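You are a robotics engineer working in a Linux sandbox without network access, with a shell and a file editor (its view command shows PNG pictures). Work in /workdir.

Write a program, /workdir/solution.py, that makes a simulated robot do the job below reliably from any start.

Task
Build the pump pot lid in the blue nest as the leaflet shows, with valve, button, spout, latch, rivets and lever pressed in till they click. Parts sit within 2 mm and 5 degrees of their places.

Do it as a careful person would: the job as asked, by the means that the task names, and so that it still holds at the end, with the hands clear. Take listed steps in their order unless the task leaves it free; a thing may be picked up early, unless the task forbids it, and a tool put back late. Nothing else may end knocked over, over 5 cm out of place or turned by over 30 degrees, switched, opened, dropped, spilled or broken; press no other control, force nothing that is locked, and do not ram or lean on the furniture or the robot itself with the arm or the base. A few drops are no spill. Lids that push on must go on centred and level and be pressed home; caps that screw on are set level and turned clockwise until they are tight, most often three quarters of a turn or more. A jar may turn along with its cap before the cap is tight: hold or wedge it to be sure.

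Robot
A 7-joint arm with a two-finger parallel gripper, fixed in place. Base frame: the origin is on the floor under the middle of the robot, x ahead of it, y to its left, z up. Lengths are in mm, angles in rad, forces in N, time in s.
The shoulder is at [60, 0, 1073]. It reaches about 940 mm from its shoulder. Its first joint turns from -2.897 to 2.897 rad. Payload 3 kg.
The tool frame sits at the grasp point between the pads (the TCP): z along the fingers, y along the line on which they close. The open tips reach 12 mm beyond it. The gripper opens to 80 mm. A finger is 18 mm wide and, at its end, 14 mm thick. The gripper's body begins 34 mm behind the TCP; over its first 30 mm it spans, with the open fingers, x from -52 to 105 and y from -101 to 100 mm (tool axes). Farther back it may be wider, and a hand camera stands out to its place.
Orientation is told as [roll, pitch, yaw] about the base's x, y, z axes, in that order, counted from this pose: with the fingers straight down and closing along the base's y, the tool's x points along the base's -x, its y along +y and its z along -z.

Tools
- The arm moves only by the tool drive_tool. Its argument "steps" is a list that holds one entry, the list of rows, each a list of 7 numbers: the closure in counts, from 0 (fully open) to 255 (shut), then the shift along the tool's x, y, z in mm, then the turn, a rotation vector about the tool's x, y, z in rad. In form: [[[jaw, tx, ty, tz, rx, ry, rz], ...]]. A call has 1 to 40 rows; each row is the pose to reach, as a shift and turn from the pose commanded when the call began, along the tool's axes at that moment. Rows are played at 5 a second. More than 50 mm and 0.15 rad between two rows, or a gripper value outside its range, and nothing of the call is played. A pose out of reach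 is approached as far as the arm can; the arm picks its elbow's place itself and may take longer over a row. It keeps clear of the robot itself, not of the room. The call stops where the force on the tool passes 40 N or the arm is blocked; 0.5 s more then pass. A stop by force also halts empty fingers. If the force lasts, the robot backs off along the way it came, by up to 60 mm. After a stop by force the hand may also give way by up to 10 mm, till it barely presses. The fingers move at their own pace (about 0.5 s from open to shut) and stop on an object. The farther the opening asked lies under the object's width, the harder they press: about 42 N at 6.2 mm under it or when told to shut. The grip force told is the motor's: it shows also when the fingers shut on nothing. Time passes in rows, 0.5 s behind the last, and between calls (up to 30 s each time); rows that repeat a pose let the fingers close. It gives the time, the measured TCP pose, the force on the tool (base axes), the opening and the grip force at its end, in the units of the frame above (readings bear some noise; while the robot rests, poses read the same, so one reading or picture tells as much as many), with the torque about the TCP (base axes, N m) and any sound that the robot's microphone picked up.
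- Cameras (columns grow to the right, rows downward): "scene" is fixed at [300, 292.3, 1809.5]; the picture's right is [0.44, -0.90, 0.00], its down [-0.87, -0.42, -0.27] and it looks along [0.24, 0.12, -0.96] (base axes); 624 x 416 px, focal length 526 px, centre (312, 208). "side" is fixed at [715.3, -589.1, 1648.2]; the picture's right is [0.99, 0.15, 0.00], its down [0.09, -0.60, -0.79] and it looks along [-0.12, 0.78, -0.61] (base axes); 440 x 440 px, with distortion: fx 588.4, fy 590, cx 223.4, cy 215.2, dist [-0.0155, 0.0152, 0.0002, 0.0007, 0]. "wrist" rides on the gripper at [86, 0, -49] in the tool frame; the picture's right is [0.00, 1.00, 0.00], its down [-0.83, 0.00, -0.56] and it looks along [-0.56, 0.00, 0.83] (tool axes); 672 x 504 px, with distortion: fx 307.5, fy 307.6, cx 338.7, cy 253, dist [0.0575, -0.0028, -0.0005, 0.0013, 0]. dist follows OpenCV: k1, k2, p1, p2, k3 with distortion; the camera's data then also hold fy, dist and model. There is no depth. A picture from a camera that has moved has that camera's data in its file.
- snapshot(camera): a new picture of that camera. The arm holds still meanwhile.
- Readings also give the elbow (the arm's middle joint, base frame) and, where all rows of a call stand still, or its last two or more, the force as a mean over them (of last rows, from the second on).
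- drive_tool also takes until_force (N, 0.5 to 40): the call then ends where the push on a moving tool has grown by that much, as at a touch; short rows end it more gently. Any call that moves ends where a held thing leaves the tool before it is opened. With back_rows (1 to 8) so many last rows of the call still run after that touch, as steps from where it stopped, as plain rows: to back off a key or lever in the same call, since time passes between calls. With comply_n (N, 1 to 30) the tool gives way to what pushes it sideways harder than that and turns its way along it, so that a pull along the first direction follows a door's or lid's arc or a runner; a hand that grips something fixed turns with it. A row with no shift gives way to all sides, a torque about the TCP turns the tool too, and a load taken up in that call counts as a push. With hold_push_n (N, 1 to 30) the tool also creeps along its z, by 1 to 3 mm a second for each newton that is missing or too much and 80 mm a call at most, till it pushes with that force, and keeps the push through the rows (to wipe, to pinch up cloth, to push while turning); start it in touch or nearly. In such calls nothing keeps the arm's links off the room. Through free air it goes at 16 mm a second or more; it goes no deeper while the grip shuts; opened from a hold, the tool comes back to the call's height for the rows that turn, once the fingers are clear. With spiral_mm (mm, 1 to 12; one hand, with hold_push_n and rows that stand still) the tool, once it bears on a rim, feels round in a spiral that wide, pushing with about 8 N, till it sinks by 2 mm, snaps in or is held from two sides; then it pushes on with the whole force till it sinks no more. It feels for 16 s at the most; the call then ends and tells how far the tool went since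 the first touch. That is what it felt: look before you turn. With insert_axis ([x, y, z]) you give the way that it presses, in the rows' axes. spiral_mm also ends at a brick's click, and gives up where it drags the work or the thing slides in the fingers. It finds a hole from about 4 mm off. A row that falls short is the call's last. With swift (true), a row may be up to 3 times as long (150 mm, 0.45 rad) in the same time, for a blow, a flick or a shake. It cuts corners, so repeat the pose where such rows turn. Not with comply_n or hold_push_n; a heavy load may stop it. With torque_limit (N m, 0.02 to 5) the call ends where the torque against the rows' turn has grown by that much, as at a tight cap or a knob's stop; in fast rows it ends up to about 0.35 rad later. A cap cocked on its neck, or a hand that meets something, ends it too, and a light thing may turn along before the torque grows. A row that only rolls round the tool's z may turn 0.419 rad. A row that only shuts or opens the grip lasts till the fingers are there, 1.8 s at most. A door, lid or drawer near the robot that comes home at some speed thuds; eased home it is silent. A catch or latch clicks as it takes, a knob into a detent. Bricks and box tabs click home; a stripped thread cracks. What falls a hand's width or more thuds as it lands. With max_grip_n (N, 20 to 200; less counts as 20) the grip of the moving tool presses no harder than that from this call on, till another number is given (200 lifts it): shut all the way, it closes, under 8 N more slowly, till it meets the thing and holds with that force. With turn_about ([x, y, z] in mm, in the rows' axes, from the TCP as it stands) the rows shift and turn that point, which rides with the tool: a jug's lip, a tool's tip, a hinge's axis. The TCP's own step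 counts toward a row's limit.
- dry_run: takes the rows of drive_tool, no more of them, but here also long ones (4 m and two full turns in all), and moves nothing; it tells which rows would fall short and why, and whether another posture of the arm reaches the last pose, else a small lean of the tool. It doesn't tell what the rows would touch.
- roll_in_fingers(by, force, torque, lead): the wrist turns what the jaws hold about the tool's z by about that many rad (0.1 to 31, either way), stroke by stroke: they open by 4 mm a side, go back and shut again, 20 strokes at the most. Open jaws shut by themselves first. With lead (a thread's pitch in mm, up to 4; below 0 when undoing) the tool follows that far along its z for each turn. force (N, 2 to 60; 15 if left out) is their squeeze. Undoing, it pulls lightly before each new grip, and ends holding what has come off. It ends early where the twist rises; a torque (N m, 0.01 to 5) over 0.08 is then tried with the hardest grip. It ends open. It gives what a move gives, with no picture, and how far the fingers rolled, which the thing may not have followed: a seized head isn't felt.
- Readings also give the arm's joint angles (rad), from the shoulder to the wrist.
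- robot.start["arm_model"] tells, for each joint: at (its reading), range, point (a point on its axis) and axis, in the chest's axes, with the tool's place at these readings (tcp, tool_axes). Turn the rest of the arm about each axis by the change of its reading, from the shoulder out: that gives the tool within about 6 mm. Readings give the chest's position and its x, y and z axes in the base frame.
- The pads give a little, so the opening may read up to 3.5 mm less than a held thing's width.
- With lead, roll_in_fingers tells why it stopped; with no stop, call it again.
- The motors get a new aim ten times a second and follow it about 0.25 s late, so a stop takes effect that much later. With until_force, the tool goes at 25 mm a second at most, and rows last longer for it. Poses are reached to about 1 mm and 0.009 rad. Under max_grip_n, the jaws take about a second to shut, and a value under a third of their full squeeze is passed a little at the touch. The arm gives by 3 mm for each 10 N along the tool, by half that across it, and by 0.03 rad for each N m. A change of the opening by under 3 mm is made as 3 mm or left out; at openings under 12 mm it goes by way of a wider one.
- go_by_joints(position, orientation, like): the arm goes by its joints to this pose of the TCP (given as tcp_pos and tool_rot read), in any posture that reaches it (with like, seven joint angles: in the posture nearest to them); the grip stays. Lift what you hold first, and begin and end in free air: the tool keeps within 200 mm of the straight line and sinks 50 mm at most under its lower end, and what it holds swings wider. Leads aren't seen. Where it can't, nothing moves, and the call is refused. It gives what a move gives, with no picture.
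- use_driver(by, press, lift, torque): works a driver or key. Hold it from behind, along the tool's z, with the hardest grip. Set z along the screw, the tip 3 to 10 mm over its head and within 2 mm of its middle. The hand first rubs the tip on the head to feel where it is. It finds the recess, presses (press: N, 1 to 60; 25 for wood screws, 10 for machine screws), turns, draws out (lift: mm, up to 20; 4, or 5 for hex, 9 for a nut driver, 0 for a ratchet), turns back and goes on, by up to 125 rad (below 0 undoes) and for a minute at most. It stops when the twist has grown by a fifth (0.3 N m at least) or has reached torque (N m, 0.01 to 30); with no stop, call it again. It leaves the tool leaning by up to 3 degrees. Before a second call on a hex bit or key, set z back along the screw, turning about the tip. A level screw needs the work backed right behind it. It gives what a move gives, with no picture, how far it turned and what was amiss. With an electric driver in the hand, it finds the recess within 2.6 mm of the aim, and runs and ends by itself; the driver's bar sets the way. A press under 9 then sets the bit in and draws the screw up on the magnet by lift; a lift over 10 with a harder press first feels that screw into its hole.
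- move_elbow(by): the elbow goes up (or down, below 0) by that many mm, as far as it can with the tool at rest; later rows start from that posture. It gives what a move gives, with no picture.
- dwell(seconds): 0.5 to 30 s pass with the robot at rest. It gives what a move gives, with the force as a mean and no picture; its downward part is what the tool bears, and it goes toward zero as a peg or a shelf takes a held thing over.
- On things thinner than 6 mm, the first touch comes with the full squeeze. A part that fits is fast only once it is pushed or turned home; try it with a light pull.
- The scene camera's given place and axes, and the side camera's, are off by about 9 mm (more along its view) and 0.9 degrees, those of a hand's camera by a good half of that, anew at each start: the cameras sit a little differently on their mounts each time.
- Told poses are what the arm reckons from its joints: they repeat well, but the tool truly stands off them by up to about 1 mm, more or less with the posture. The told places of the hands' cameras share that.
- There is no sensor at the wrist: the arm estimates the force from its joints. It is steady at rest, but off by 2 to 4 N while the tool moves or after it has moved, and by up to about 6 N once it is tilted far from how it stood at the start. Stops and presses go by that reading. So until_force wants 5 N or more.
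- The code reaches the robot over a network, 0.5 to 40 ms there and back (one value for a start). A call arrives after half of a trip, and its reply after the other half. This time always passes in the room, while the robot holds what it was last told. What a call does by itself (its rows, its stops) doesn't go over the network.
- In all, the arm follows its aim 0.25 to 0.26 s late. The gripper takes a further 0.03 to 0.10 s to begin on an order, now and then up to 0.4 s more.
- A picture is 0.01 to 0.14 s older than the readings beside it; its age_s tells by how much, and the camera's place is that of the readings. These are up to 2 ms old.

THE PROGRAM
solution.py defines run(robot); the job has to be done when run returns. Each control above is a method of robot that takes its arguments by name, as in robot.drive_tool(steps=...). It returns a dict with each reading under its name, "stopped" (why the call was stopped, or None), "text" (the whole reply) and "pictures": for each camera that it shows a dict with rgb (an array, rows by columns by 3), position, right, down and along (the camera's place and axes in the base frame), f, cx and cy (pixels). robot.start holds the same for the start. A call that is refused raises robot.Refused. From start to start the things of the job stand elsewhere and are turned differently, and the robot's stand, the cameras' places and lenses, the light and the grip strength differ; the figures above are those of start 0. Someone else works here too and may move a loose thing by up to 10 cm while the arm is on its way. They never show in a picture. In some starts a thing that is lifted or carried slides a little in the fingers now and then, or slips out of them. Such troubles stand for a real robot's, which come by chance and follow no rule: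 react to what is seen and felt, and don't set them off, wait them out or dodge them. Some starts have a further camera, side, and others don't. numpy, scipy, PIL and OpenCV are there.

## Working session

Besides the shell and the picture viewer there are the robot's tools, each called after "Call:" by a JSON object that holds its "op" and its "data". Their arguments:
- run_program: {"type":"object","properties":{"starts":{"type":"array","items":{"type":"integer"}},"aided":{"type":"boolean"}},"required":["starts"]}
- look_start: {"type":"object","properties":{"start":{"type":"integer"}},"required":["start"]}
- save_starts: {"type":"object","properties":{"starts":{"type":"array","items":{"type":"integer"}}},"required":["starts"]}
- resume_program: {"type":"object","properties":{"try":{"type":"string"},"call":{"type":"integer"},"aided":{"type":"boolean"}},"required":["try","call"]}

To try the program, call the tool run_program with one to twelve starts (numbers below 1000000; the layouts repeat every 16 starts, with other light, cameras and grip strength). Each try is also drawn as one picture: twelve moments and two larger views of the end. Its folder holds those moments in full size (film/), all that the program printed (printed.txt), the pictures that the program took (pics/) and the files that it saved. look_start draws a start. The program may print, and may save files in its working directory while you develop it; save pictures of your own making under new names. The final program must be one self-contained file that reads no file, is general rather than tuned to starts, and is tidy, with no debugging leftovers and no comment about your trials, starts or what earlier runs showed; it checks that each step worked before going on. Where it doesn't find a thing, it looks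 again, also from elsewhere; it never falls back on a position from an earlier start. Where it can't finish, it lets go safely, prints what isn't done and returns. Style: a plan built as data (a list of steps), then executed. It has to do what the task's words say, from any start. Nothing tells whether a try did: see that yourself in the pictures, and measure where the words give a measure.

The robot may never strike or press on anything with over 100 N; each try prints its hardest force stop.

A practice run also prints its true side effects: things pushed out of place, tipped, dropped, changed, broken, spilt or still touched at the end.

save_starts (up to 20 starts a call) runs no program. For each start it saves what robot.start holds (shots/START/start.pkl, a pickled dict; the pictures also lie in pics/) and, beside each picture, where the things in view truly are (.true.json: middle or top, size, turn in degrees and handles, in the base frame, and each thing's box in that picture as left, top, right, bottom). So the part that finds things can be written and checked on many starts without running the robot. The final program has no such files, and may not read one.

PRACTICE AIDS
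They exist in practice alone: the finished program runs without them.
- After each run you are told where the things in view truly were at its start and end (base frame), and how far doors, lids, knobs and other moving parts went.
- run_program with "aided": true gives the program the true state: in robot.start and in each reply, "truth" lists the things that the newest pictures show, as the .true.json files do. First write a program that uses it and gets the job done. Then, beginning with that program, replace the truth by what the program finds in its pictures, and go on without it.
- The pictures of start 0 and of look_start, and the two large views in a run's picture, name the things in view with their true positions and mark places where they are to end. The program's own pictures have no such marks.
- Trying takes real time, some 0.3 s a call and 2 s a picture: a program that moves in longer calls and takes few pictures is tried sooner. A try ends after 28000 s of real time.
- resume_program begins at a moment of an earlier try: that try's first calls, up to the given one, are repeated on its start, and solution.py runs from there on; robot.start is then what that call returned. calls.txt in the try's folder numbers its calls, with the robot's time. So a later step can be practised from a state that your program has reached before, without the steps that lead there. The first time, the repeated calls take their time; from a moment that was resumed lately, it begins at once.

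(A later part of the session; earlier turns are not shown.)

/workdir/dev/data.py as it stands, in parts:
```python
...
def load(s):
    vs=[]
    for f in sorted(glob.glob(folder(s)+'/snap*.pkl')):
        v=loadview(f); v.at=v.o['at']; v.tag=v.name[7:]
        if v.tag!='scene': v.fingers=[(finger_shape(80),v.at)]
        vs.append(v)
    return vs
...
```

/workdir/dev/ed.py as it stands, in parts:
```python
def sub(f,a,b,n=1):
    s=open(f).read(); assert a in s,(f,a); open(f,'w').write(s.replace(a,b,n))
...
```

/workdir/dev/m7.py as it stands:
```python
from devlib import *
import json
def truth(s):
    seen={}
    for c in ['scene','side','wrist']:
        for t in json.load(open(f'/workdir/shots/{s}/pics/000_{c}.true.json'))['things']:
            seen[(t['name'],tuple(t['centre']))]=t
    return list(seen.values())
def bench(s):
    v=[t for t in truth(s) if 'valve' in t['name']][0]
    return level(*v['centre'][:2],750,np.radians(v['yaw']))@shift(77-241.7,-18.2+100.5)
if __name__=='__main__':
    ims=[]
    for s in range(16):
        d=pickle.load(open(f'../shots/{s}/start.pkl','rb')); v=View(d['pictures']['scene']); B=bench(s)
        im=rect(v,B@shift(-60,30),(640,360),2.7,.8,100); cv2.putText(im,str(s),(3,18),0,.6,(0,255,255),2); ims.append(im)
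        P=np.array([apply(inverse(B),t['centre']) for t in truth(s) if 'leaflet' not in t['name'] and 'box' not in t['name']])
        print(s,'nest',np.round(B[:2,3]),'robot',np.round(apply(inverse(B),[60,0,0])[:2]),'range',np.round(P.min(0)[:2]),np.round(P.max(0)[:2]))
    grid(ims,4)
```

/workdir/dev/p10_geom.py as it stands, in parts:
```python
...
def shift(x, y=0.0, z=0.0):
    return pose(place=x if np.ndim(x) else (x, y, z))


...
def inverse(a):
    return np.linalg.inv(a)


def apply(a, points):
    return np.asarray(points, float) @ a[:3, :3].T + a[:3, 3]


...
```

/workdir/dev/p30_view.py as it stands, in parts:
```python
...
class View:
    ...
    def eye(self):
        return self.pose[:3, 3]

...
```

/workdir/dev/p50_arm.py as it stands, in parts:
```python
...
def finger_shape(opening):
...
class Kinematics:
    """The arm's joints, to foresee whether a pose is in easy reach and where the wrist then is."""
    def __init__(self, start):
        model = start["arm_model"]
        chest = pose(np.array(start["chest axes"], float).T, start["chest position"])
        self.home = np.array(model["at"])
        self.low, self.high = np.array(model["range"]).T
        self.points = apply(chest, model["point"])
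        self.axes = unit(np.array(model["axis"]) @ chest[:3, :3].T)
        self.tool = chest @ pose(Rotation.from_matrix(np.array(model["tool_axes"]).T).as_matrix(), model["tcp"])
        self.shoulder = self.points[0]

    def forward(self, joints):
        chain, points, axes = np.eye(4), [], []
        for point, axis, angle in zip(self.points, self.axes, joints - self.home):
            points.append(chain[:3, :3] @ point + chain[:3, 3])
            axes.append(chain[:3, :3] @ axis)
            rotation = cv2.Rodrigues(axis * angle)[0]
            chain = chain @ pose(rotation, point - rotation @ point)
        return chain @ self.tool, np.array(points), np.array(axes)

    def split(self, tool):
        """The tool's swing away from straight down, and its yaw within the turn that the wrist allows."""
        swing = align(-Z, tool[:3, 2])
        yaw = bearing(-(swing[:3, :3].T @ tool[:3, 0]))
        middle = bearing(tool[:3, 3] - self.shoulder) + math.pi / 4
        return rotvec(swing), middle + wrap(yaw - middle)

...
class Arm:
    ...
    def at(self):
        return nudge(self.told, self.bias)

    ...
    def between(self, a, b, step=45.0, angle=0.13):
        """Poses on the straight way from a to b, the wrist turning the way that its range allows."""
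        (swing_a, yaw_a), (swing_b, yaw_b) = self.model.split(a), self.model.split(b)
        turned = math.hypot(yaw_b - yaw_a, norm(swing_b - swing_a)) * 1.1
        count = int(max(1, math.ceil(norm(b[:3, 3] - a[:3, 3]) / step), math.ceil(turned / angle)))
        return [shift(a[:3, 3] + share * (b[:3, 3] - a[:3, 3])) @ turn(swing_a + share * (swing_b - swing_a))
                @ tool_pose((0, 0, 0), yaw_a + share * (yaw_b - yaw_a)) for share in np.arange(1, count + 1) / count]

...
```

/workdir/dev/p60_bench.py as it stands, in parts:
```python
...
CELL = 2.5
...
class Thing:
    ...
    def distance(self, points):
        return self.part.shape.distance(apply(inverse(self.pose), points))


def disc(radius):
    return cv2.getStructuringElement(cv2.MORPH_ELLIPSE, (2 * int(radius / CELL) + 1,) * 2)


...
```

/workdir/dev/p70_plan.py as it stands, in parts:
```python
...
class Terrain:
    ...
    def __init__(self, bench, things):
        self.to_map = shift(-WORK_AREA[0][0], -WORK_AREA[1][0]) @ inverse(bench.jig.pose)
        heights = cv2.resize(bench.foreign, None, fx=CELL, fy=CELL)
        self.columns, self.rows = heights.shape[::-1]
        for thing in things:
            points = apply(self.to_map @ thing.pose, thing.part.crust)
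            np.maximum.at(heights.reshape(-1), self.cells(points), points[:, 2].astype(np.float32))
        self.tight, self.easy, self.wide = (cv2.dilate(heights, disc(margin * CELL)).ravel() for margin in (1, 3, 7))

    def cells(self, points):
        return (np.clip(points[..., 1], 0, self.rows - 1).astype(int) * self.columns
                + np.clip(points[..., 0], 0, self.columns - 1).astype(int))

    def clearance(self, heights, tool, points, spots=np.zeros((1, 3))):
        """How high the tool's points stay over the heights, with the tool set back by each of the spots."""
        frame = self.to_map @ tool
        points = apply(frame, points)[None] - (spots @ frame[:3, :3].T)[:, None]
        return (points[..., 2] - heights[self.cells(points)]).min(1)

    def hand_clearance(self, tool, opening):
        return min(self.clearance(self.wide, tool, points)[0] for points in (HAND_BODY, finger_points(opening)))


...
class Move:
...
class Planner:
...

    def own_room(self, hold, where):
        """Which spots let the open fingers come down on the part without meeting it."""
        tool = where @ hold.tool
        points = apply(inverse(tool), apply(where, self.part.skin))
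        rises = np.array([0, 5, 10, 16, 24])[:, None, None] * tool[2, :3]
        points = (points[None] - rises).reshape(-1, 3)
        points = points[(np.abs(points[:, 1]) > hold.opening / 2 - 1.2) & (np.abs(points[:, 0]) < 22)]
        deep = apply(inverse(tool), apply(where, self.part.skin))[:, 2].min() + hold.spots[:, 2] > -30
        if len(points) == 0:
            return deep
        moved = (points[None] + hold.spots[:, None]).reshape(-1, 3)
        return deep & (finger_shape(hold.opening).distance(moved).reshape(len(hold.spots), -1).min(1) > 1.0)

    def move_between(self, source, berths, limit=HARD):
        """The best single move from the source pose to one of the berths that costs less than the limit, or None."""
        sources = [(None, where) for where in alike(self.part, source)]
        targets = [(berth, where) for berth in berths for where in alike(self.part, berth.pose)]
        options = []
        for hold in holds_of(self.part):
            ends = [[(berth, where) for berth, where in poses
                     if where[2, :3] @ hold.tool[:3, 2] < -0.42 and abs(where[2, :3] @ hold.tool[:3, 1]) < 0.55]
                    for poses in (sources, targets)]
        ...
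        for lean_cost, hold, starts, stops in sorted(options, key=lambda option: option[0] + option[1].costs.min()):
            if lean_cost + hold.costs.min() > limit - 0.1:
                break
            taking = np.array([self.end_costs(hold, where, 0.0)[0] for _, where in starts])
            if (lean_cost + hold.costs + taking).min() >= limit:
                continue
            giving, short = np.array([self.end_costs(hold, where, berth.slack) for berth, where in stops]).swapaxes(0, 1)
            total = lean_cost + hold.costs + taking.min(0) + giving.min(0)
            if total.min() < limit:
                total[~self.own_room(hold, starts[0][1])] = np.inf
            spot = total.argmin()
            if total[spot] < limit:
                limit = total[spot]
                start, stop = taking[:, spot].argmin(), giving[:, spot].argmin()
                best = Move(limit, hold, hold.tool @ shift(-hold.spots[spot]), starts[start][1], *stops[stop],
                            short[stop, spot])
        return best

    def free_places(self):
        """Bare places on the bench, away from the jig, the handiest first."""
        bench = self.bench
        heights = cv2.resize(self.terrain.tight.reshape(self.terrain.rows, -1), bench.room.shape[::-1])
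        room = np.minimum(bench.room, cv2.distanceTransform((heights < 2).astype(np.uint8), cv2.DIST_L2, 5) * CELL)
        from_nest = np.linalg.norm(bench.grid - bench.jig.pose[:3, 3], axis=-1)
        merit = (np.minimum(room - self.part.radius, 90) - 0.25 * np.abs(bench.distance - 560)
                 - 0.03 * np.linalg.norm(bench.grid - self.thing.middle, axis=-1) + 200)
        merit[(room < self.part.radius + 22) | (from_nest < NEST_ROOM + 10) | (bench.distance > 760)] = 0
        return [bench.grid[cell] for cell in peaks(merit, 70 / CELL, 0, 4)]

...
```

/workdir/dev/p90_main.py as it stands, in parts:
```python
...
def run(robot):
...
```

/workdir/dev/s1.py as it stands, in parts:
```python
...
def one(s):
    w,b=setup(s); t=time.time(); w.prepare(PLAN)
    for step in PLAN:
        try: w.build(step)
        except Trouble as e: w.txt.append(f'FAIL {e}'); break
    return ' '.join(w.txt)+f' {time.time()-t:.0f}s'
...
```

```bash
cd /workdir/dev; cat p85_worker.py; cat s1.py d1.py st.py
```

```text
# ---------------------------------------------------------------------------
# Handling a part
# ---------------------------------------------------------------------------

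HOVER = 50.0
TOUCH = 8.0
SOFT_GRIP, FIRM_GRIP = 20, 200
SLIDES = (1.5, 3.0, 4.5, 6.0, 8.0)
TIPS = [turn(axis * angle) for axis, angle in ((X, 0.05), (X, -0.05), (Y, 0.06), (Y, -0.06))]
PECKS = (0 * X, 0 * X, 1.3 * X, -1.3 * X, 1.3 * Y, -1.3 * Y)


class Handler(Scout):
    """Takes a part, carries it and sets it down. held is the load's pose in the tool's frame."""

    def take(self, thing, move):
        arm, part = self.arm, thing.part
        self.travel(raised(move.source @ move.tool, HOVER), move.hold.opening)
        arm.lift_elbow()
        view, others = self.snap(), self.bench.solids(thing)
        if len(view.visible(part.shape, move.source, view.in_the_way(others, thing.middle, part.radius))) > 20:
            seen = fit([view], part, move.source, (0.3, 0.3, 0.2, 0.003, 0.003, 0.01), others, (3, 2))
            score = edge_match([view], part, seen, others)
            say(" hover", view.number, score, difference(seen, move.source)[:3])  #dbg
            keep(view, "hover", [(part, seen)])  #dbg
            if score < 0.35:
                raise Trouble(f"the {part.name} isn't where it was")
            move.source = seen
        grip = move.source @ move.tool
        if not (arm.move(raised(grip, 8), until_force=TOUCH + 2) and arm.move(grip, step=2.5, until_force=TOUCH)):
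            if arm.at[2, 3] > grip[2, 3] + 1.5:
                raise Trouble(f"the fingers met something at the {part.name}")
        arm.set_jaws(0, max_grip_n=SOFT_GRIP if part in (SPRING, BELLOWS) else FIRM_GRIP)
        say(" grip", arm.opening, move.hold.width, difference(arm.at, grip)[:3])  #dbg
        if not max(0.8, move.hold.width - 4.5) < arm.opening < move.hold.width + 1.5:
            arm.set_jaws(move.hold.opening)
            raise Trouble(f"the fingers didn't get the {part.name}")
        self.bench.parts.remove(thing)
        self.load, self.width = thing, arm.opening
        self.held = shift(apply(inverse(arm.at), grip[:3, 3]) * (1, 0, 1)) @ inverse(move.tool)
        arm.rise(30, until_force=20)

    def holding(self):
        return self.load is not None and self.arm.opening > max(0.5 * self.width, self.width - 6)

    def let_go(self, where, opening):
        """Opens the fingers and lifts them clear; the load is then expected at this pose."""
        self.load.pose = where
        self.bench.parts.append(self.load)
        self.load = None
        self.arm.set_jaws(opening)
        self.arm.rise(35, until_force=20)

    def see_load(self, view, move):
        """Measures how the load sits in the fingers, where it may have tipped, or slid downward at any time."""
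        part, guess = self.load.part, view.tool @ self.held
        if not self.holding():
            raise Trouble(f"the {part.name} slipped out")
        ways = [-Z] + [way for way in [-guess[:3, :3] @ move.source[2, :3]] if way[2] > -0.9]
        ways += [unit(sum(ways))] * (len(ways) - 1)
        spread = (0.4, 0.3, 0.4, 0.03, 0.02, 0.01)
        tipped = [view.tool @ tip @ self.held for tip in TIPS]
        slid = [shift(way * length) @ guess for way in ways for length in SLIDES]
        seen, score = best_fit([view], part, [guess, *tipped, *slid], spread, pivot=view.tool)
        if score < 0.6:
            guesses = [seen, *(shift(way * length) @ where for way in ways for length in SLIDES for where in tipped)]
            seen, score = best_fit([view], part, guesses, spread, pivot=view.tool)
        say(" load", view.number, score, difference(seen, guess)[:3], rotvec(inverse(view.tool) @ seen @ inverse(self.held)), "err", self.err(part, seen))  #dbg
        if score > 0.35:
            self.held = inverse(view.tool) @ seen
        elif move.berth.base is not None:
            keep(view, "aim", [(part, seen)])  #dbg
            raise Trouble(f"the {part.name} sits askew in the fingers")

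    def aim(self, move):
        """The load's goal, measured from here."""
        view, base, part = self.snap(), move.berth.base, self.load.part
        self.see_load(view, move)
        load = view.tool @ self.held
        if base is None:
            keep(view, "aim", [(part, load)])  #dbg
            return move.target
        others = [*self.bench.solids(base), (part.shape, load)]
        seen = fit([view], base.part, base.pose, (0.4, 0.4, 0.2, 0.002, 0.002, 0.004), others, (3, 2, 2))
        say(" base", edge_match([view], base.part, seen, others), difference(seen, base.pose))  #dbg
        keep(view, "aim", [(part, load), (base.part, seen)])  #dbg
        return seen @ inverse(base.pose) @ move.target

    def lower(self, move):
        """Lowers the load into its berth and gives its pose there."""
        arm, berth, target = self.arm, move.berth, move.target

        def tool_at(height):
            return raised(target, height) @ inverse(self.held)

        def is_in():
            height = (arm.at @ self.held)[2, 3] - target[2, 3]
            return berth.base is None or height < max(move.short + 2.5, min(berth.entry - 3, 6))

        for peck in PECKS[:None if berth.tips else 2]:
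            for _ in range(3):
                self.travel(tool_at(berth.entry + 16))
                arm.lift_elbow()
                target = self.aim(move)
                if norm(difference(tool_at(berth.entry + 16), arm.aim) * (1, 1, 0, 60, 60, 60)) < 3:
                    break
            target = shift(arm.at[:3, :3] @ peck * (1, 1, 0)) @ target
            for height, step in ((berth.entry + 8, 45), (berth.entry + 3, 2.5), (move.short - 1.5 * (move.short == 0), 2.5)):
                if not arm.move(tool_at(height), step=step, until_force=TOUCH):
                    break
            say(" down", difference(arm.at, tool_at(0))[:3], arm.force, LOG[-1][-1])  #dbg
            if not is_in() and self.holding() and not berth.tips:
                arm.feel_in(4)
                say(" FEEL", difference(arm.at, tool_at(0))[:3], arm.force, [l[-40:] for l in LOG[-1][-1]])  #dbg
            if is_in():
                return target
            arm.move(tool_at(berth.entry + 16), until_force=20)
        raise Trouble(f"the {self.load.part.name} doesn't go in")

    def put_back(self, move):
        """Sets the load down where it came from; if it has fallen, it is expected under the hand."""
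        where, part = move.source, self.load.part
        if self.holding():
            with contextlib.suppress(Trouble):
                self.travel(raised(where, part.peg + 15) @ inverse(self.held))
            self.arm.move(raised(where, 0.5) @ inverse(self.held), step=3.0, until_force=TOUCH)
        if not self.holding():
            below = apply(self.arm.at @ self.held, part.middle)
            where = level(*below[:2], self.bench.height(below)) @ part.rests[0]
        self.let_go(where, move.hold.opening)

    def carry(self, thing, move, forces=()):
        """Takes the thing to the move's berth and presses it in with these forces; True if it got there."""
        say(" move", thing.part.name, move.cost, "w", move.hold.width, "lean", *[round(math.degrees(math.acos(min(1, -(w @ move.tool)[2, 2]))) * np.sign((w @ move.tool)[2, 0])) for w in (move.source, move.target)], "short", move.short, move.berth.base.part.name.upper() if move.berth.base else "ASIDE")  #dbg
        try:
            self.take(thing, move)
            target = self.lower(move)
        except Trouble as trouble:
            print(f"Trying again, as {trouble}.")
            say("TROUBLE", trouble)  #dbg
            if self.load is not None:
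                self.put_back(move)
            return False
        if forces and move.short < 1.5 and self.arm.at[2, 2] < -0.95:
            self.arm.press(forces)
            say(" pressed", (self.arm.at @ self.held)[2, 3] - target[2, 3])  #dbg
        self.let_go(target, move.hold.opening)
        return True

    def push(self, thing, forces):
        """Presses on the thing's top with the fingertips: shut, or on the cover open to the width of its collar."""
        arm, opening = self.arm, 52 if thing.part is COVER else 0
        top = apply(thing.pose, thing.part.crown) + Z * TIP
        terrain = Terrain(self.bench, [other for other in self.bench.things if other is not thing])
        tools = [tool_pose(top, yaw) for yaw in bearing(top - arm.model.shoulder) + np.arange(-1.5, 3.0, 0.1)]
        tool = max(tools, key=lambda tool: min(terrain.clearance(terrain.easy, tool, finger_points(opening))[0], 4)
                   + min(terrain.clearance(terrain.wide, tool, HAND_BODY)[0], 10) - 0.1 * abs(arm.model.split(tool)[1] - arm.yaw))
        self.travel(raised(tool, 22), opening)
        if arm.move(raised(tool, 12), until_force=TOUCH):
            arm.move(raised(tool, -1.5), step=2.5, until_force=TOUCH)
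        say(" touch", thing.part.name, arm.at[2, 3] - top[2], arm.force, LOG[-1][-1])  #dbg
        arm.press(forces)
        say(" pushed", arm.at[2, 3] - top[2], arm.force)  #dbg
        arm.move(raised(tool, 30))


# ---------------------------------------------------------------------------
# Building
# ---------------------------------------------------------------------------

FIRM, LIGHT = (12, 19, 25, 30, 33, 36), (12, 16)
TRIES = 9


class Builder(Handler):
    def __init__(self, robot):
        super().__init__(robot)
        self.clicked = []

    def sockets(self, thing):
        """The free holes of the rack in which this thing could stand, unless it stands in one."""
        bench, part = self.bench, thing.part
        berths = [Berth(bench.rack.pose @ socket, bench.rack, part.peg - part.proud, 7.0)
                  for socket in part.sockets if bench.rack and not bench.in_rack(thing)]
        return [berth for berth in berths
                if all(other is thing or other.distance(berth.pose[None, :3, 3])[0] > 8 for other in bench.parts)]

    def make_room(self, thing):
        """Moves the nearest loose neighbour of the thing away."""
        bench = self.bench
        for other in sorted(bench.parts, key=lambda other: other.distance(thing.skin).min()):
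            if other is not thing and other.distance(thing.skin).min() < 110 and not bench.in_rack(other):
                self.locate(other)
                move = Planner(bench, self.arm, other).move_aside()
                if move is not None:
                    return self.carry(other, move)
        raise Trouble(f"there is no way to take the {thing.part.name}")

    def is_ready(self, thing, steps):
        """Whether the thing is out of the way and will be easy to build in when its turn comes."""
        bench, seats, to_come = self.bench, {JIG: self.bench.jig.pose}, []
        if thing.part.sockets and bench.rack:
            return bench.in_rack(thing)
        if bench.jig.distance(thing.skin).min() < 8:
            return False
        for step in steps:
            seats[step.part] = seats[step.base] @ step.seat
            if step.part is thing.part:
                break
            to_come.append(Thing(step.part, seats[step.part]))
        return bench.from_nest(thing) > NEST_ROOM or bool(Planner(bench, self.arm, thing, to_come).move_between(
            thing.pose, [Berth(seats[thing.part], slack=10)], EASY))

    def stage(self, thing, steps):
        """Brings the thing to the rack or to a bare place, as far as there is a way."""
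        for _ in range(TRIES):
            self.locate(thing)
            move = None if self.is_ready(thing, steps) else Planner(self.bench, self.arm, thing).best_move([], self.sockets(thing))
            if move is None:
                return
            self.carry(thing, move)

    def prepare(self, steps):
        """Stands the pegs in the rack and clears the nest, while there is still room for the hand to lean."""
        bench = self.bench
        for part, count in collections.Counter(step.part for step in steps).items():
            for _ in range(count - sum(thing.part is part for thing in bench.parts)):
                with contextlib.suppress(Trouble):
                    self.search(part, bench.jig.middle)
        for _ in range(2):
            for thing in sorted(bench.parts, key=lambda thing: (-thing.part.radius, bench.from_nest(thing))):
                with contextlib.suppress(Trouble):
                    if not self.is_ready(thing, steps):
                        self.stage(thing, steps)
        self.dump("prepared")  #dbg

    def settle_lid(self):
        """Presses the lid back down in the nest; a push on the spout's bracket can tip it."""
        for thing in self.clicked:
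            if thing.part is BUTTON:
                self.push(thing, LIGHT)

    def misfit(self, thing, seat):
        """Looks at the thing in its seat. Gives how far it is beside and above it, and how well it matches there."""
        bench, part, base = self.bench, thing.part, seat.base
        views = [self.look(thing.middle, 140 + part.radius, lean) for lean in (0.0, 0.6)]
        others = bench.solids(base)
        under = fit(views, base.part, base.pose, (0.4, 0.4, 0.2, 0.002, 0.002, 0.004), others, (3, 2, 2))
        goal = under @ inverse(base.pose) @ seat.pose
        guesses = [raised(goal, height) for height in (0, 2.5, 5, 8)]
        seen, score = best_fit(views, part, guesses, (1, 1, 1, 0.02, 0.02, 0.03), bench.solids(thing))
        off = difference(seen, goal)
        say(" SEATED", part.name, views[0].number, score, "base", edge_match(views, base.part, under, others), off[:3], "tilt", math.degrees(tilt(seen)), "yaw", off[5] * 57.3, "err", self.err(part, seen))  #dbg
        for view in views: keep(view, "seated", [(part, seen), (base.part, under)])  #dbg
        thing.pose = seen @ inverse(goal) @ seat.pose
        return norm(off[:2]) + part.radius * tilt(seen) / 3, off[2], score

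    def finish(self, thing, seat, step):
        """Pushes the thing home if it needs that; True if it then sits as it should."""
        arm = self.arm
        if step.clicks:
            if arm.clicks - arm.pops <= len(self.clicked) and not seat.tips:
                self.push(thing, FIRM)
            beside, above, score = self.misfit(thing, seat)
            return arm.clicks - arm.pops > len(self.clicked)
        beside, above, score = self.misfit(thing, seat)
        if thing.part is COVER and (above > 1.8 or beside > 2.2):
            self.push(thing, LIGHT)
            beside, above, score = self.misfit(thing, seat)
        return score > 0.4 and beside < 2.6 and above < 2.2

    def build(self, step):
        bench = self.bench
        base = next(thing for thing in bench.fixtures if thing.part is step.base)
        seat = Berth(base.pose @ step.seat, base, step.entry, step.slack, step.tips)
        thing = min((thing for thing in bench.parts if thing.part is step.part), key=bench.from_nest, default=None)
        thing = thing or self.search(step.part, bench.jig.middle)
        for _ in range(TRIES):
            self.locate(thing)
            move = Planner(bench, self.arm, thing).best_move([seat], self.sockets(thing))
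            if move is None:
                self.make_room(thing)
            elif move.berth is not seat:
                self.carry(thing, move)
            elif self.carry(thing, move, FIRM if step.clicks else ()) and self.finish(thing, seat, step):
                thing.pose = level(*thing.pose[:2, 3], seat.pose[2, 3], bearing((seat if step.part.round else thing).pose[:3, 0]))
                bench.parts.remove(thing)
                bench.fixtures.append(thing)
                self.clicked += [thing] * step.clicks
                return
            elif step.part in (LATCH, SPOUT):
                self.settle_lid()
        raise Trouble(f"the {step.part.name} won't go in")

    def secure(self):
        """Presses the clicked parts in again, the latest first, if one of them was heard to come loose."""
        for thing in self.clicked[::-1] * 2:
            if self.arm.clicks - self.arm.pops < len(self.clicked) and thing.part not in (SPOUT, VALVE):
                self.push(thing, FIRM)
        if self.arm.clicks - self.arm.pops < len(self.clicked):
            raise Trouble("a part has come loose again")

    def withdraw(self):
        """Sets down what the fingers hold and takes the hand well clear."""
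        if self.load is not None:
            self.arm.move(raised(self.arm.aim, self.bench.top - self.arm.at[2, 3]), step=5.0, until_force=TOUCH)
            self.let_go(self.arm.at @ self.held, self.arm.opening + 2 * JAW_GAP)
        self.arm.rise(max(0.0, BENCH_HEIGHT + 260 - self.arm.at[2, 3]), until_force=20)
# offline planning of the whole sequence
from data import *
from multiprocessing import Pool
class R:
    def __init__(s,k): s.start=pickle.load(open(f'/workdir/shots/{k}/start.pkl','rb'))
def lean(T): return round(math.degrees(math.acos(min(1,-T[2,2])))*(1 if T[2,0]>0 else -1))
class Dry(Builder):
    def locate(s,t): pass
    def dump(s,t): s.txt.append('||')
    def finish(s,*a): s.arm.clicks+=1; return True
    def search(s,p,n): raise Trouble('no '+p.name)
    def carry(s,t,m,f=()):
        b=m.berth.base; out=f"{t.part.name[:3]}{'A' if b is None else 'R' if b.part is RACK else ':'}{m.cost:.1f}"
        l=[lean(x@m.tool) for x in(m.source,m.target)]
        if max(map(abs,l))>5 and b is not None: out+=f'({l[0]},{l[1]})'
        if m.short>.5 and b is not None and b.part is not RACK: out+=f's{m.short:.0f}'
        if b is None or b.part is RACK or m.cost>1.2 or m.short>.5: s.txt.append(out)
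        t.pose=m.target; return True
def setup(s):
    mount,jig,rack=pickle.load(open(f'cal{s}.pkl','rb')); jig=level(*jig[:3,3],bearing(jig[:3,0])); rack=level(*rack[:3,3],bearing(rack[:3,0]))
    found,room,foreign=pickle.load(open(f'found{s}.pkl','rb'))
    w=Dry(R(s)); b=w.bench=Bench(jig,w.arm.model.shoulder); b.rack=Thing(RACK,rack); b.fixtures.append(b.rack); b.room,b.foreign=room,foreign
    b.parts=[Thing(NAMES[n],p) for n,p in found]; w.txt=[]
    return w,b
def one(s):
    w,b=setup(s); t=time.time(); w.prepare(PLAN)
    for step in PLAN:
        try: w.build(step)
        except Trouble as e: w.txt.append(f'FAIL {e}'); break
    return ' '.join(w.txt)+f' {time.time()-t:.0f}s'
if __name__=='__main__':
    S=[int(a) for a in sys.argv[1:]] or range(16)
    for s,r in zip(S,Pool(2).imap(one,S)): print(s,r,flush=True)
from st import *
from multiprocessing import Pool
def one(s):
    t=time.time()
    if s.isdigit():
        s=int(s); vs,jig,rack=loadcal(s); views=[v for v in vs if v.tag in('cal','sur','rack')]
    else:
        w,b=restore(s,'survey'); views=w.views; jig=b.jig.pose; s=int(s.split('start')[1])%16
    b=Bench(jig,np.array([60,0,1073.])); b.chart(views); b.rack=r=b.find(views,RACK); b.fixtures.append(r); r.pose=level(*r.pose[:2,3],b.top,bearing(r.pose[:3,0])); txt=[]; tr=truths(s)
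    for part in sorted([st.part for st in PLAN],key=SEARCH_ORDER.index):
        th=b.find(views,part)
        if th is None: txt.append('MISSING '+part.name); continue
        b.parts.append(th); e=min(norm(c-th.middle) for p,c,_ in tr if p is part)
        txt.append(f'{part.name[:2]}{th.score*100:.0f}'+(f' E{e:.0f}' if e>3 else ''))
    b.chart(views)
    pickle.dump(([(th.part.name,th.pose) for th in b.parts],b.room,b.foreign),open(f'found{s}.pkl','wb'))
    return ' '.join(txt)+f' {time.time()-t:.0f}s',chart(b)
if __name__=='__main__':
    S=sys.argv[1:] or [str(k) for k in range(16)]
    R=Pool(2).map(one,S,1)
    for s,r in zip(S,R): print(s,r[0])
    grid([r[1] for r in R],4)
from show import *
class R:
    def __init__(s,start): s.start=start
def restore(run,tag='end'):
    run=glob.glob(f'/workdir/runs/{run}')[0]; d=pickle.load(open(f'{run}/state_{tag}.pkl','rb'))
    w=Builder(R(d['start'])); b=w.bench=Bench(d['jig'],w.arm.model.shoulder); b.room,b.foreign,b.area=d['room'],d['foreign'],d['area']; w.mount=d['mount']; w.arm.told=w.arm.aim=d['at']
    b.fixtures+=[Thing(NAMES[n],p) for n,p in d['fixtures'][1:]]; b.rack=next((t for t in b.fixtures if t.part is RACK),None); b.parts=[Thing(NAMES[n],p) for n,p in d['parts']]
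    w.views=[lv(f) for f in sorted(glob.glob(run+'/v*survey.pkl'))]
    return w,b
def chart(b):
    im=np.dstack([b.area*80,np.minimum(b.room*3,255),np.minimum(b.foreign*2,255)]).astype(np.uint8)
    for th in b.things: im[b.cells(th.skin)]=255
    return np.ascontiguousarray(im[::-1])
if __name__=='__main__':
    grid([chart(restore(r,'survey')[1]) for r in sys.argv[1:]],2)
```

```bash
cd /workdir/dev; export OMP_NUM_THREADS=1; cat data.py devlib.py show.py build.sh; time timeout 560 python3 s1.py
```

```text
from devlib import *
from m7 import bench
import time,sys
def folder(s): return f'/workdir/runs/{"006" if s<8 else "007"}_start{s}'
def load(s):
    vs=[]
    for f in sorted(glob.glob(folder(s)+'/snap*.pkl')):
        v=loadview(f); v.at=v.o['at']; v.tag=v.name[7:]
        if v.tag!='scene': v.fingers=[(finger_shape(80),v.at)]
        vs.append(v)
    return vs
NAMES=dict(housing=HOUSING,spring=SPRING,bellows=BELLOWS,cover=COVER,valve=VALVE,button=BUTTON,spout=SPOUT,latch=LATCH,rivet=RIVET,lever=LEVER)
def truths(s):
    out=[]
    for t in pickle.load(open(folder(s)+'/truth.pkl','rb')):
        n=t['name'].split()[-1]
        if n in NAMES: out.append((NAMES[n],np.array(t['centre'],float),t))
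    return out
np.set_printoptions(suppress=True,linewidth=200)
def loadcal(s):
    vs=[v for v in load(s) if v.tag!='scene']; mount,jig,rack=pickle.load(open(f'/workdir/dev/cal{s}.pkl','rb'))
    for v in vs: v.pose=v.told@mount
    jig=level(*jig[:3,3],bearing(jig[:3,0])); rack=level(*rack[:3,3],bearing(rack[:3,0]))
    return vs,jig,rack
def nearest_views(vs,c,n):
    ok=[v for v in vs if v.open_to(c[None],v.fingers)[0] and v.within(v.project(c),30)]
    return sorted(ok,key=lambda v:norm(v.eye-c)+.3*norm(v.project(c)-v.centre))[:n]
import glob,pickle,os
for _f in sorted(glob.glob('/workdir/dev/p[0-9][0-9]_*.py')):
    exec(compile(open(_f).read(),_f,'exec'))
def loadview(f,mount=None):
    o=pickle.load(open(f,'rb')); v=View(list(o['pictures'].values())[0],mount); v.o=o; v.name=os.path.basename(f)[:-4]; return v
def overlay(v,items,centre=None,half=80,scale=4,gamma=.7,flip=True):
    if centre is None: centre=v.project(items[0][1][:3,3])
    cx,cy=int(centre[0]),int(centre[1])
    im=(255*(v.rgb/255)**gamma).astype(np.uint8)[:,:,::-1]
    M=np.array([[scale,0,(half-cx)*scale],[0,scale,(half-cy)*scale]],float)
    im=cv2.warpAffine(im,M,(int(2*half*scale),int(2*half*scale)),flags=cv2.INTER_CUBIC)
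    for it in items:
        rows=v.visible(it[0],it[1],list(it[2] if len(it)>2 else ())+v.fingers)
        for p in v.project(apply(it[1],rows[:,:3])):
            q=(M[:,:2]@p+M[:,2])*16
            cv2.circle(im,(int(q[0]),int(q[1])),16,(255,0,255),-1,cv2.LINE_AA,4)
    im=np.ascontiguousarray(im[::-1,::-1]) if flip else im
    cv2.putText(im,getattr(v,'name',''),(3,13),0,.45,(0,255,255),1)
    return im
def grid(ims,cols,out='/tmp/a.png'):
    ims=list(ims)
    while len(ims)%cols: ims.append(ims[0]*0)
    cv2.imwrite(out,np.vstack([np.hstack(ims[i:i+cols]) for i in range(0,len(ims),cols)]))
def rect(v,frame,half,pitch,gamma=.7,tick=10):
    xs,ys=(np.arange(-h,h+pitch/2,pitch) for h in half); g=np.stack([*np.meshgrid(xs,ys),np.zeros((len(ys),len(xs)))],-1); im=v.sample(v.project(apply(frame,g)),v.rgb)
    im=np.ascontiguousarray((255*(im/255)**gamma).astype(np.uint8)[::-1,:,::-1])
    for x in range(-int(half[0]//tick)*tick,int(half[0])+1,tick):
        for y in range(-int(half[1]//tick)*tick,int(half[1])+1,tick):
            cv2.drawMarker(im,(int(round((x+half[0])/pitch)),int(round((half[1]-y)/pitch))),(0,255,255) if x and y else (0,0,255),cv2.MARKER_CROSS,5)
    return im
def measure(views,build,p0,free,reaches=(8,5,3,2,2),mountfree=True,jitter=.25,verbose=True):
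    """build(p, view) -> list of (shape, pose). p includes m0..m5"""
    p=dict(p0); nv=len(views); J=np.zeros((nv,6))
    names=list(free)+(['m%d'%i for i in range(6)] if mountfree else [])
    def cam(p,v,j): return nudge(v.told,j*np.r_[1,1,1,.002,.002,.002])@shift(p['m0'],p['m1'],p['m2'])@turn([p['m3'],p['m4'],p['m5']])
    for reach in reaches:
        obs=[]
        for k,v in enumerate(views):
            v.pose=cam(p,v,J[k]); items=build(p,v); ob=[]
            for i,(s,T) in enumerate(items):
                rows,idx=v.visible(s,T,[it for j,it in enumerate(items) if j!=i and not getattr(it[0],'ghost',0)])
                if len(rows)==0: ob.append(None); continue
                px,n=v.trace(rows,T); off,w=v.find_edges(px,n,rows[:,6],reach)
                ob.append((idx,px+off[:,None]*n,n,w))
            obs.append(ob)
        def one(q,k,j):
            v=views[k]; c=cam(q,v,j); r=[]
            for (s,T),ob in zip(build(q,v),obs[k]):
                if ob is None: continue
                rows=s.contour(apply(inverse(T),c[:3,3]))[ob[0]]
                r.append(((v.project(apply(T,rows[:,:3]),c)-ob[1])*ob[2]).sum(1)*np.sqrt(ob[3]))
            return np.concatenate(r) if r else np.zeros(0)
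        for it in range(3):
            nn=len(names); H=np.zeros((nn+6*nv,)*2); g=np.zeros(nn+6*nv); rs=[]
            for k in range(nv):
                r=one(p,k,J[k]); rs.append(r); A=np.zeros((len(r),nn+6*nv))
                for i,nm in enumerate(names):
                    q=dict(p); q[nm]+=1e-4; A[:,i]=(one(q,k,J[k])-r)/1e-4
                if jitter:
                  for i in range(6):
                    j=J[k].copy(); j[i]+=1e-4; A[:,nn+6*k+i]=(one(p,k,j)-r)/1e-4
                w=1/(1+(r/(.2*reach))**2)/1.5**2
                H+=A.T@(A*w[:,None]); g+=A.T@(w*r)
            jj=1/max(jitter,1e-3)**2
            H[nn:,nn:]+=np.eye(6*nv)*jj; g[nn:]+=J.ravel()*jj
            H[:nn,:nn]+=np.eye(nn)*.02
            d=-np.linalg.solve(H,g)
            for i,nm in enumerate(names): p[nm]+=d[i]
            J+=d[nn:].reshape(nv,6)
    for k,v in enumerate(views): v.pose=cam(p,v,J[k])
    sd=np.sqrt(np.diag(np.linalg.inv(H)))
    if verbose:
        print('med|r|',np.round([np.median(abs(r[r!=0])) for r in rs if (r!=0).any()],2),'jitter rms',np.round(J.std(0),2))
        print(', '.join(f'{n}={p[n]:.{4 if sd[i]<.02 and abs(p[n])<4 else 2}f}±{sd[i]:.1g}' for i,n in enumerate(names)))
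    return p
from data import *
NAMES.update(jig=JIG,rack=RACK)
def lv(f):
    o=pickle.load(open(f,'rb')); v=View(o['picture']); v.pose=o['pose']; v.tool=o['tool']; v.fingers=[(finger_shape(round(o['opening'])),v.tool)]; v.name=os.path.basename(f)[:-4]
    v.items=[(NAMES[n],w) for n,w in o['items']]; return v
def tile(v,size=400,k=1.5,marks=True):
    p,w=v.items[0]; m=apply(w,p.middle); half=max(45,k*p.radius*v.focal[0]/norm(m-v.eye))
    items=[(q.shape,x,[(r.shape,y) for r,y in v.items if r is not q]) for q,x in v.items] if marks else []
    im=overlay(v,items,v.project(m),half,size/2/half); return cv2.resize(im,(size,size))
if __name__=='__main__':
    run=glob.glob(f'/workdir/runs/{sys.argv[1]}')[0]; fs=[f for a in sys.argv[2:] for f in sorted(glob.glob(f'{run}/v{a}*.pkl'))]
    n=len(fs); cols=min(n,4 if n>6 or n==4 else 3)
    grid([tile(lv(f),int(os.environ.get('S',320 if n>3 else 420)),float(os.environ.get('K',1.6)),not os.environ.get('RAW')) for f in fs],cols)
#!/bin/bash
# usage: build.sh tail.py
cd /workdir/dev
cat p[0-9][0-9]_*.py "$@" > ../solution.py
python -c "compile(open('/workdir/solution.py').read(),'s','exec')" && wc -l ../solution.py
0 spoA0.2 spoR3.1(-30,60) latA1.2 latR2.5(45,-45) rivA0.1 rivR3.5(45,-45) rivA0.2 rivR3.5(45,-45) rivR4.2(50,-40) || 104s
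1 butA0.0 spoA1.1 spoR3.7(-30,60) latA1.9 latR4.1(50,-40) rivA1.3 rivR3.8(-30,60) rivA0.3 rivR4.6(-25,65) rivA1.2 rivR3.5(45,-45) || 161s
2 spoA0.3 spoR3.3(-30,60) latA8.5 latA0.2 latR2.5(45,-45) rivR3.9(-25,65) rivA0.6 rivR4.2(-30,60) || rivA9.3 rivR3.5(45,-45) 96s
3 spoA0.2 spoR3.3(-30,60) latA1.6 latR2.5(45,-45) rivA2.6 rivR3.5(45,-45) rivA1.6 rivR3.5(45,-45) rivA0.1 rivR3.5(45,-45) || 171s
4 spoA0.1 spoR4.2(50,-40) latA3.9 latR2.5(45,-45) rivR3.5(-25,65) rivA1.5 rivR3.5(45,-45) || FAIL there is no way to take the rivet 99s
5 spoA0.2 spoR2.7(-25,65) latA0.3 latR2.6(45,-45) rivA1.4 rivR3.6(45,-45) rivR3.5(-25,65) rivR3.5(45,-45) || 170s
6 spoA0.1 spoR4.1(-30,60) latA0.7 latR2.8(45,-45) rivA0.2 rivR3.4(45,-45) rivR4.5(-25,65) rivA1.0 rivR3.5(45,-45) || 153s
real	9m20.017s
user	0m0.427s
sys	0m0.076s
```

```bash
cd /workdir/dev; export OMP_NUM_THREADS=1; cat > /tmp/prof.py <<'E'
import sys; sys.path.insert(0,'/workdir/dev')
import cProfile,pstats
from s1 import *
cProfile.run('print(one(4))','/tmp/p.out')
pstats.Stats('/tmp/p.out').sort_stats('cumtime').print_stats(30)
E
python3 /tmp/prof.py 2>&1 | cut -c1-150 | head -50
```

```text
spoA0.1 spoR4.2(50,-40) latA3.9 latR2.5(45,-45) rivR3.5(-25,65) rivA1.5 rivR3.5(45,-45) || FAIL there is no way to take the rivet 64s
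Thu Dec 24 22:12:48 2026    /tmp/p.out

         6183439 function calls (6183405 primitive calls) in 63.674 seconds

   Ordered by: cumulative time
   List reduced from 322 to 30 due to restriction <30>

   ncalls  tottime  percall  cumtime  percall filename:lineno(function)
        1    0.000    0.000   63.675   63.675 {built-in method builtins.exec}
        1    0.001    0.001   63.675   63.675 <string>:1(<module>)
        1    0.000    0.000   63.674   63.674 /workdir/dev/s1.py:25(one)
       18    0.002    0.000   62.397    3.466 /workdir/dev/p70_plan.py:234(best_move)
      417    2.063    0.005   62.197    0.149 /workdir/dev/p70_plan.py:176(move_between)
    38581    0.084    0.000   48.451    0.001 /workdir/dev/p70_plan.py:136(end_costs)
     3358    0.480    0.000   48.345    0.014 /workdir/dev/p70_plan.py:143(_end_costs)
        1    0.000    0.000   34.491   34.491 /workdir/dev/p85_worker.py:225(prepare)
        6    0.002    0.000   34.484    5.747 /workdir/dev/p85_worker.py:216(stage)
     9036   20.901    0.002   33.977    0.004 /workdir/dev/p70_plan.py:97(clearance)
        9    0.001    0.000   29.164    3.240 /workdir/dev/p85_worker.py:274(build)
        9    0.018    0.002   24.219    2.691 /workdir/dev/p70_plan.py:219(move_aside)
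     2692    0.810    0.000   12.123    0.005 /workdir/dev/p50_arm.py:79(posture)
     9270    2.411    0.000   12.016    0.001 /workdir/dev/p70_plan.py:93(cells)
       68    0.226    0.003    8.889    0.131 /workdir/dev/p70_plan.py:163(own_room)
      257    8.450    0.033    8.667    0.034 /workdir/dev/p20_shape.py:133(distance)
    12994    1.985    0.000    6.696    0.001 /workdir/dev/p50_arm.py:63(forward)
    31421    0.056    0.000    6.402    0.000 {method 'clip' of 'numpy.ndarray' objects}
   115959    5.102    0.000    5.102    0.000 {Rodrigues}
    79108    3.144    0.000    3.144    0.000 {method 'astype' of 'numpy.ndarray' objects}
     5012    0.111    0.000    2.487    0.000 /workdir/dev/p50_arm.py:72(split)
        9    0.033    0.004    1.500    0.167 /workdir/dev/p70_plan.py:62(holds_of)
   158668    1.377    0.000    1.377    0.000 {method 'reduce' of 'numpy.ufunc' objects}
     5012    0.079    0.000    1.243    0.000 /workdir/dev/p10_geom.py:91(align)
       18    0.000    0.000    1.217    0.068 /workdir/dev/p70_plan.py:131(__init__)
       18    0.006    0.000    1.217    0.068 /workdir/dev/p70_plan.py:84(__init__)
```

```bash
cd /workdir/dev; export OMP_NUM_THREADS=1; cat > /tmp/e.py <<'E'
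from ed import *
between('p70_plan.py','        self.columns, self.rows = heights','    def hand_clearance','''        for thing in things:
            x, y, z = apply(self.to_map @ thing.pose, thing.part.crust).T
            cells = tuple(np.clip(np.rint(along), 0, size - 1).astype(int) for along, size in zip((y, x), heights.shape))
            np.maximum.at(heights, cells, z.astype(np.float32))
        self.tight, self.easy, self.wide = (cv2.dilate(heights, disc(margin * CELL)) for margin in (1, 3, 7))

    def clearance(self, heights, tool, points, spots=np.zeros((1, 3))):
        """How high the tool's points stay over the heights, with the tool set back by each of the spots."""
        frame = self.to_map @ tool
        x, y, z = (np.float32(along)[None] - np.float32(back)[:, None]
                   for along, back in zip(apply(frame, points).T, frame[:3, :3] @ spots.T))
        return (z - cv2.remap(heights, x, y, cv2.INTER_NEAREST, borderMode=cv2.BORDER_REPLICATE)).min(1).astype(float)

''')
sub('p70_plan.py','cv2.resize(self.terrain.tight.reshape(self.terrain.rows, -1), bench.room.shape[::-1])','cv2.resize(self.terrain.tight, bench.room.shape[::-1])')
between('p70_plan.py','    def own_room','    def move_between','''    def has_room(self, hold, spot, where):
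        """Whether the open fingers can come down on the part without meeting it."""
        tool = hold.tool @ shift(-hold.spots[spot])
        points = apply(inverse(tool), self.part.skin)
        passing = (points - np.array([0, 5, 10, 16, 24])[:, None, None] * (where @ tool)[2, :3]).reshape(-1, 3)
        passing = passing[np.abs(passing[:, 1]) > hold.opening / 2 - 1.2]
        return points[:, 2].min() > -30 and (finger_shape(hold.opening).distance(passing) > 1.0).all()

''')
between('p70_plan.py','            if total.min() < limit:','        return best\n\n    def free_places','''            for spot in np.argsort(total)[:np.count_nonzero(total < limit)]:
                if self.has_room(hold, spot, starts[0][1]):
                    limit, start, stop = total[spot], taking[:, spot].argmin(), giving[:, spot].argmin()
                    best = Move(limit, hold, hold.tool @ shift(-hold.spots[spot]), starts[start][1], *stops[stop],
                                short[stop, spot])
                    break
''')
between('p50_arm.py','        self.shoulder = self.points[0]','    def split','''        self.shoulder = self.points[0]
        self.twists = np.zeros((len(self.home), 4, 4))
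        self.twists[:, :3, :3] = np.cross(np.eye(3), self.axes[:, None])
        self.twists[:, :3, 3] = np.cross(self.points, self.axes)

    def forward(self, joints):
        """The tool's pose, and a point on each joint's axis and its direction."""
        angles = (joints - self.home)[:, None, None]
        links = np.eye(4) + np.sin(angles) * self.twists + (1 - np.cos(angles)) * (self.twists @ self.twists)
        chain = np.array(list(itertools.accumulate(links, np.matmul)))
        points, axes = (np.einsum("kij,kj->ki", chain[:, :3, :3], vectors) for vectors in (self.points, self.axes))
        return chain[-1] @ self.tool, points + chain[:, :3, 3], axes

''')
E
cat ed.py; python3 -c "
from data import *
st=pickle.load(open('/workdir/shots/0/start.pkl','rb')); k=Kinematics(st); print(k.forward(np.arange(7)*.3))"; PYTHONPATH=. python3 /tmp/e.py;  python3 -c "
from data import *
st=pickle.load(open('/workdir/shots/0/start.pkl','rb')); k=Kinematics(st); print(k.forward(np.arange(7)*.3))"; python3 /tmp/prof.py 2>&1 | cut -c1-150 | head -28
```

```text
def sub(f,a,b,n=1):
    s=open(f).read(); assert a in s,(f,a); open(f,'w').write(s.replace(a,b,n))
def between(f,a,b,new):
    s=open(f).read(); i=s.index(a); j=s.index(b,i) if b else len(s); open(f,'w').write(s[:i]+new+s[j:])
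(array([[  -0.23676018,    0.90583197,   -0.35130196,  504.86828155],
       [   0.05850101,    0.37421783,    0.92549373,  412.33679072],
       [   0.96980526,    0.19856854,   -0.14159197, 1590.88479151],
       [   0.        ,    0.        ,    0.        ,    1.        ]]), array([[  59.9       ,    0.        , 1073.1       ],
       [  59.9       ,    0.        , 1073.1       ],
       [ 153.31322131,   -0.0018571 , 1374.96536748],
       [ 218.31053171,   46.60857043, 1354.87264031],
       [ 504.67653454,  187.45413314, 1583.78583322],
       [ 504.67653454,  187.45413314, 1583.78583322],
       [ 539.98809644,  319.77822404, 1605.0110202 ]]), array([[ 0.        ,  0.        ,  1.        ],
       [-0.00002925,  1.        ,  0.        ],
       [ 0.29554829, -0.00000908,  0.9553278 ],
       [-0.53941437,  0.82533575,  0.1668923 ],
       [ 0.80138641,  0.44228442,  0.4026963 ],
       [-0.43638599, -0.02813032,  0.89931972],
       [-0.35130591,  0.92549202, -0.14159338]]))
(array([[  -0.23676018,    0.90583197,   -0.35130196,  504.86828155],
       [   0.05850101,    0.37421783,    0.92549373,  412.33679072],
       [   0.96980526,    0.19856854,   -0.14159197, 1590.88479151],
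       [   0.        ,    0.        ,    0.        ,    1.        ]]), array([[  59.9       ,    0.        , 1073.1       ],
       [  59.9       ,   -0.        , 1073.1       ],
       [ 153.31322131,   -0.0018571 , 1374.96536748],
       [ 218.31053171,   46.60857043, 1354.87264031],
       [ 504.67653454,  187.45413313, 1583.78583322],
       [ 504.67653454,  187.45413313, 1583.78583322],
       [ 539.98809644,  319.77822404, 1605.0110202 ]]), array([[ 0.        ,  0.        ,  1.        ],
       [-0.00002925,  1.        ,  0.        ],
       [ 0.29554829, -0.00000908,  0.9553278 ],
       [-0.53941437,  0.82533575,  0.1668923 ],
       [ 0.80138641,  0.44228442,  0.4026963 ],
       [-0.43638599, -0.02813032,  0.89931972],
       [-0.35130591,  0.92549202, -0.14159338]]))
spoA0.1 spoA0.1 spoA0.1 spoA0.1 spoA0.1 spoA0.1 spoA0.1 spoA0.1 spoA0.1 latA4.0 latR2.5(45,-45) rivR3.5(-25,65) rivA1.6 rivR3.5(45,-45) spoA0.1 spoA0.
Thu Dec 24 22:18:15 2026    /tmp/p.out

         70355175 function calls (70355141 primitive calls) in 291.977 seconds

   Ordered by: cumulative time
   List reduced from 330 to 30 due to restriction <30>

   ncalls  tottime  percall  cumtime  percall filename:lineno(function)
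        1    0.000    0.000  291.996  291.996 {built-in method builtins.exec}
        1    0.001    0.001  291.996  291.996 <string>:1(<module>)
        1    0.000    0.000  291.995  291.995 /workdir/dev/s1.py:25(one)
       40    0.003    0.000  289.516    7.238 /workdir/dev/p70_plan.py:224(best_move)
     7162   26.878    0.004  287.753    0.040 /workdir/dev/p70_plan.py:168(move_between)
       60    0.261    0.004  274.909    4.582 /workdir/dev/p70_plan.py:209(move_aside)
   152353    0.747    0.000  244.038    0.002 /workdir/dev/p70_plan.py:133(end_costs)
    46517    5.728    0.000  243.155    0.005 /workdir/dev/p70_plan.py:140(_end_costs)
        1    0.000    0.000  187.390  187.390 /workdir/dev/p85_worker.py:225(prepare)
        7    0.021    0.003  187.383   26.769 /workdir/dev/p85_worker.py:216(stage)
   119796   17.268    0.000  118.781    0.001 /workdir/dev/p70_plan.py:93(clearance)
        7    0.013    0.002  104.586   14.941 /workdir/dev/p85_worker.py:274(build)
    32779   12.517    0.000   99.407    0.003 /workdir/dev/p50_arm.py:81(posture)
   479184   51.628    0.000   51.628    0.000 /workdir/dev/p70_plan.py:96(<genexpr>)
   119796   36.469    0.000   36.469    0.000 {remap}
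    59491    1.216    0.000   28.256    0.000 /workdir/dev/p50_arm.py:74(split)
   300334   21.428    0.000   21.428    0.000 {Rodrigues}
   217889    9.475    0.000   15.595    0.000 /workdir/dev/p50_arm.py:66(forward)
```

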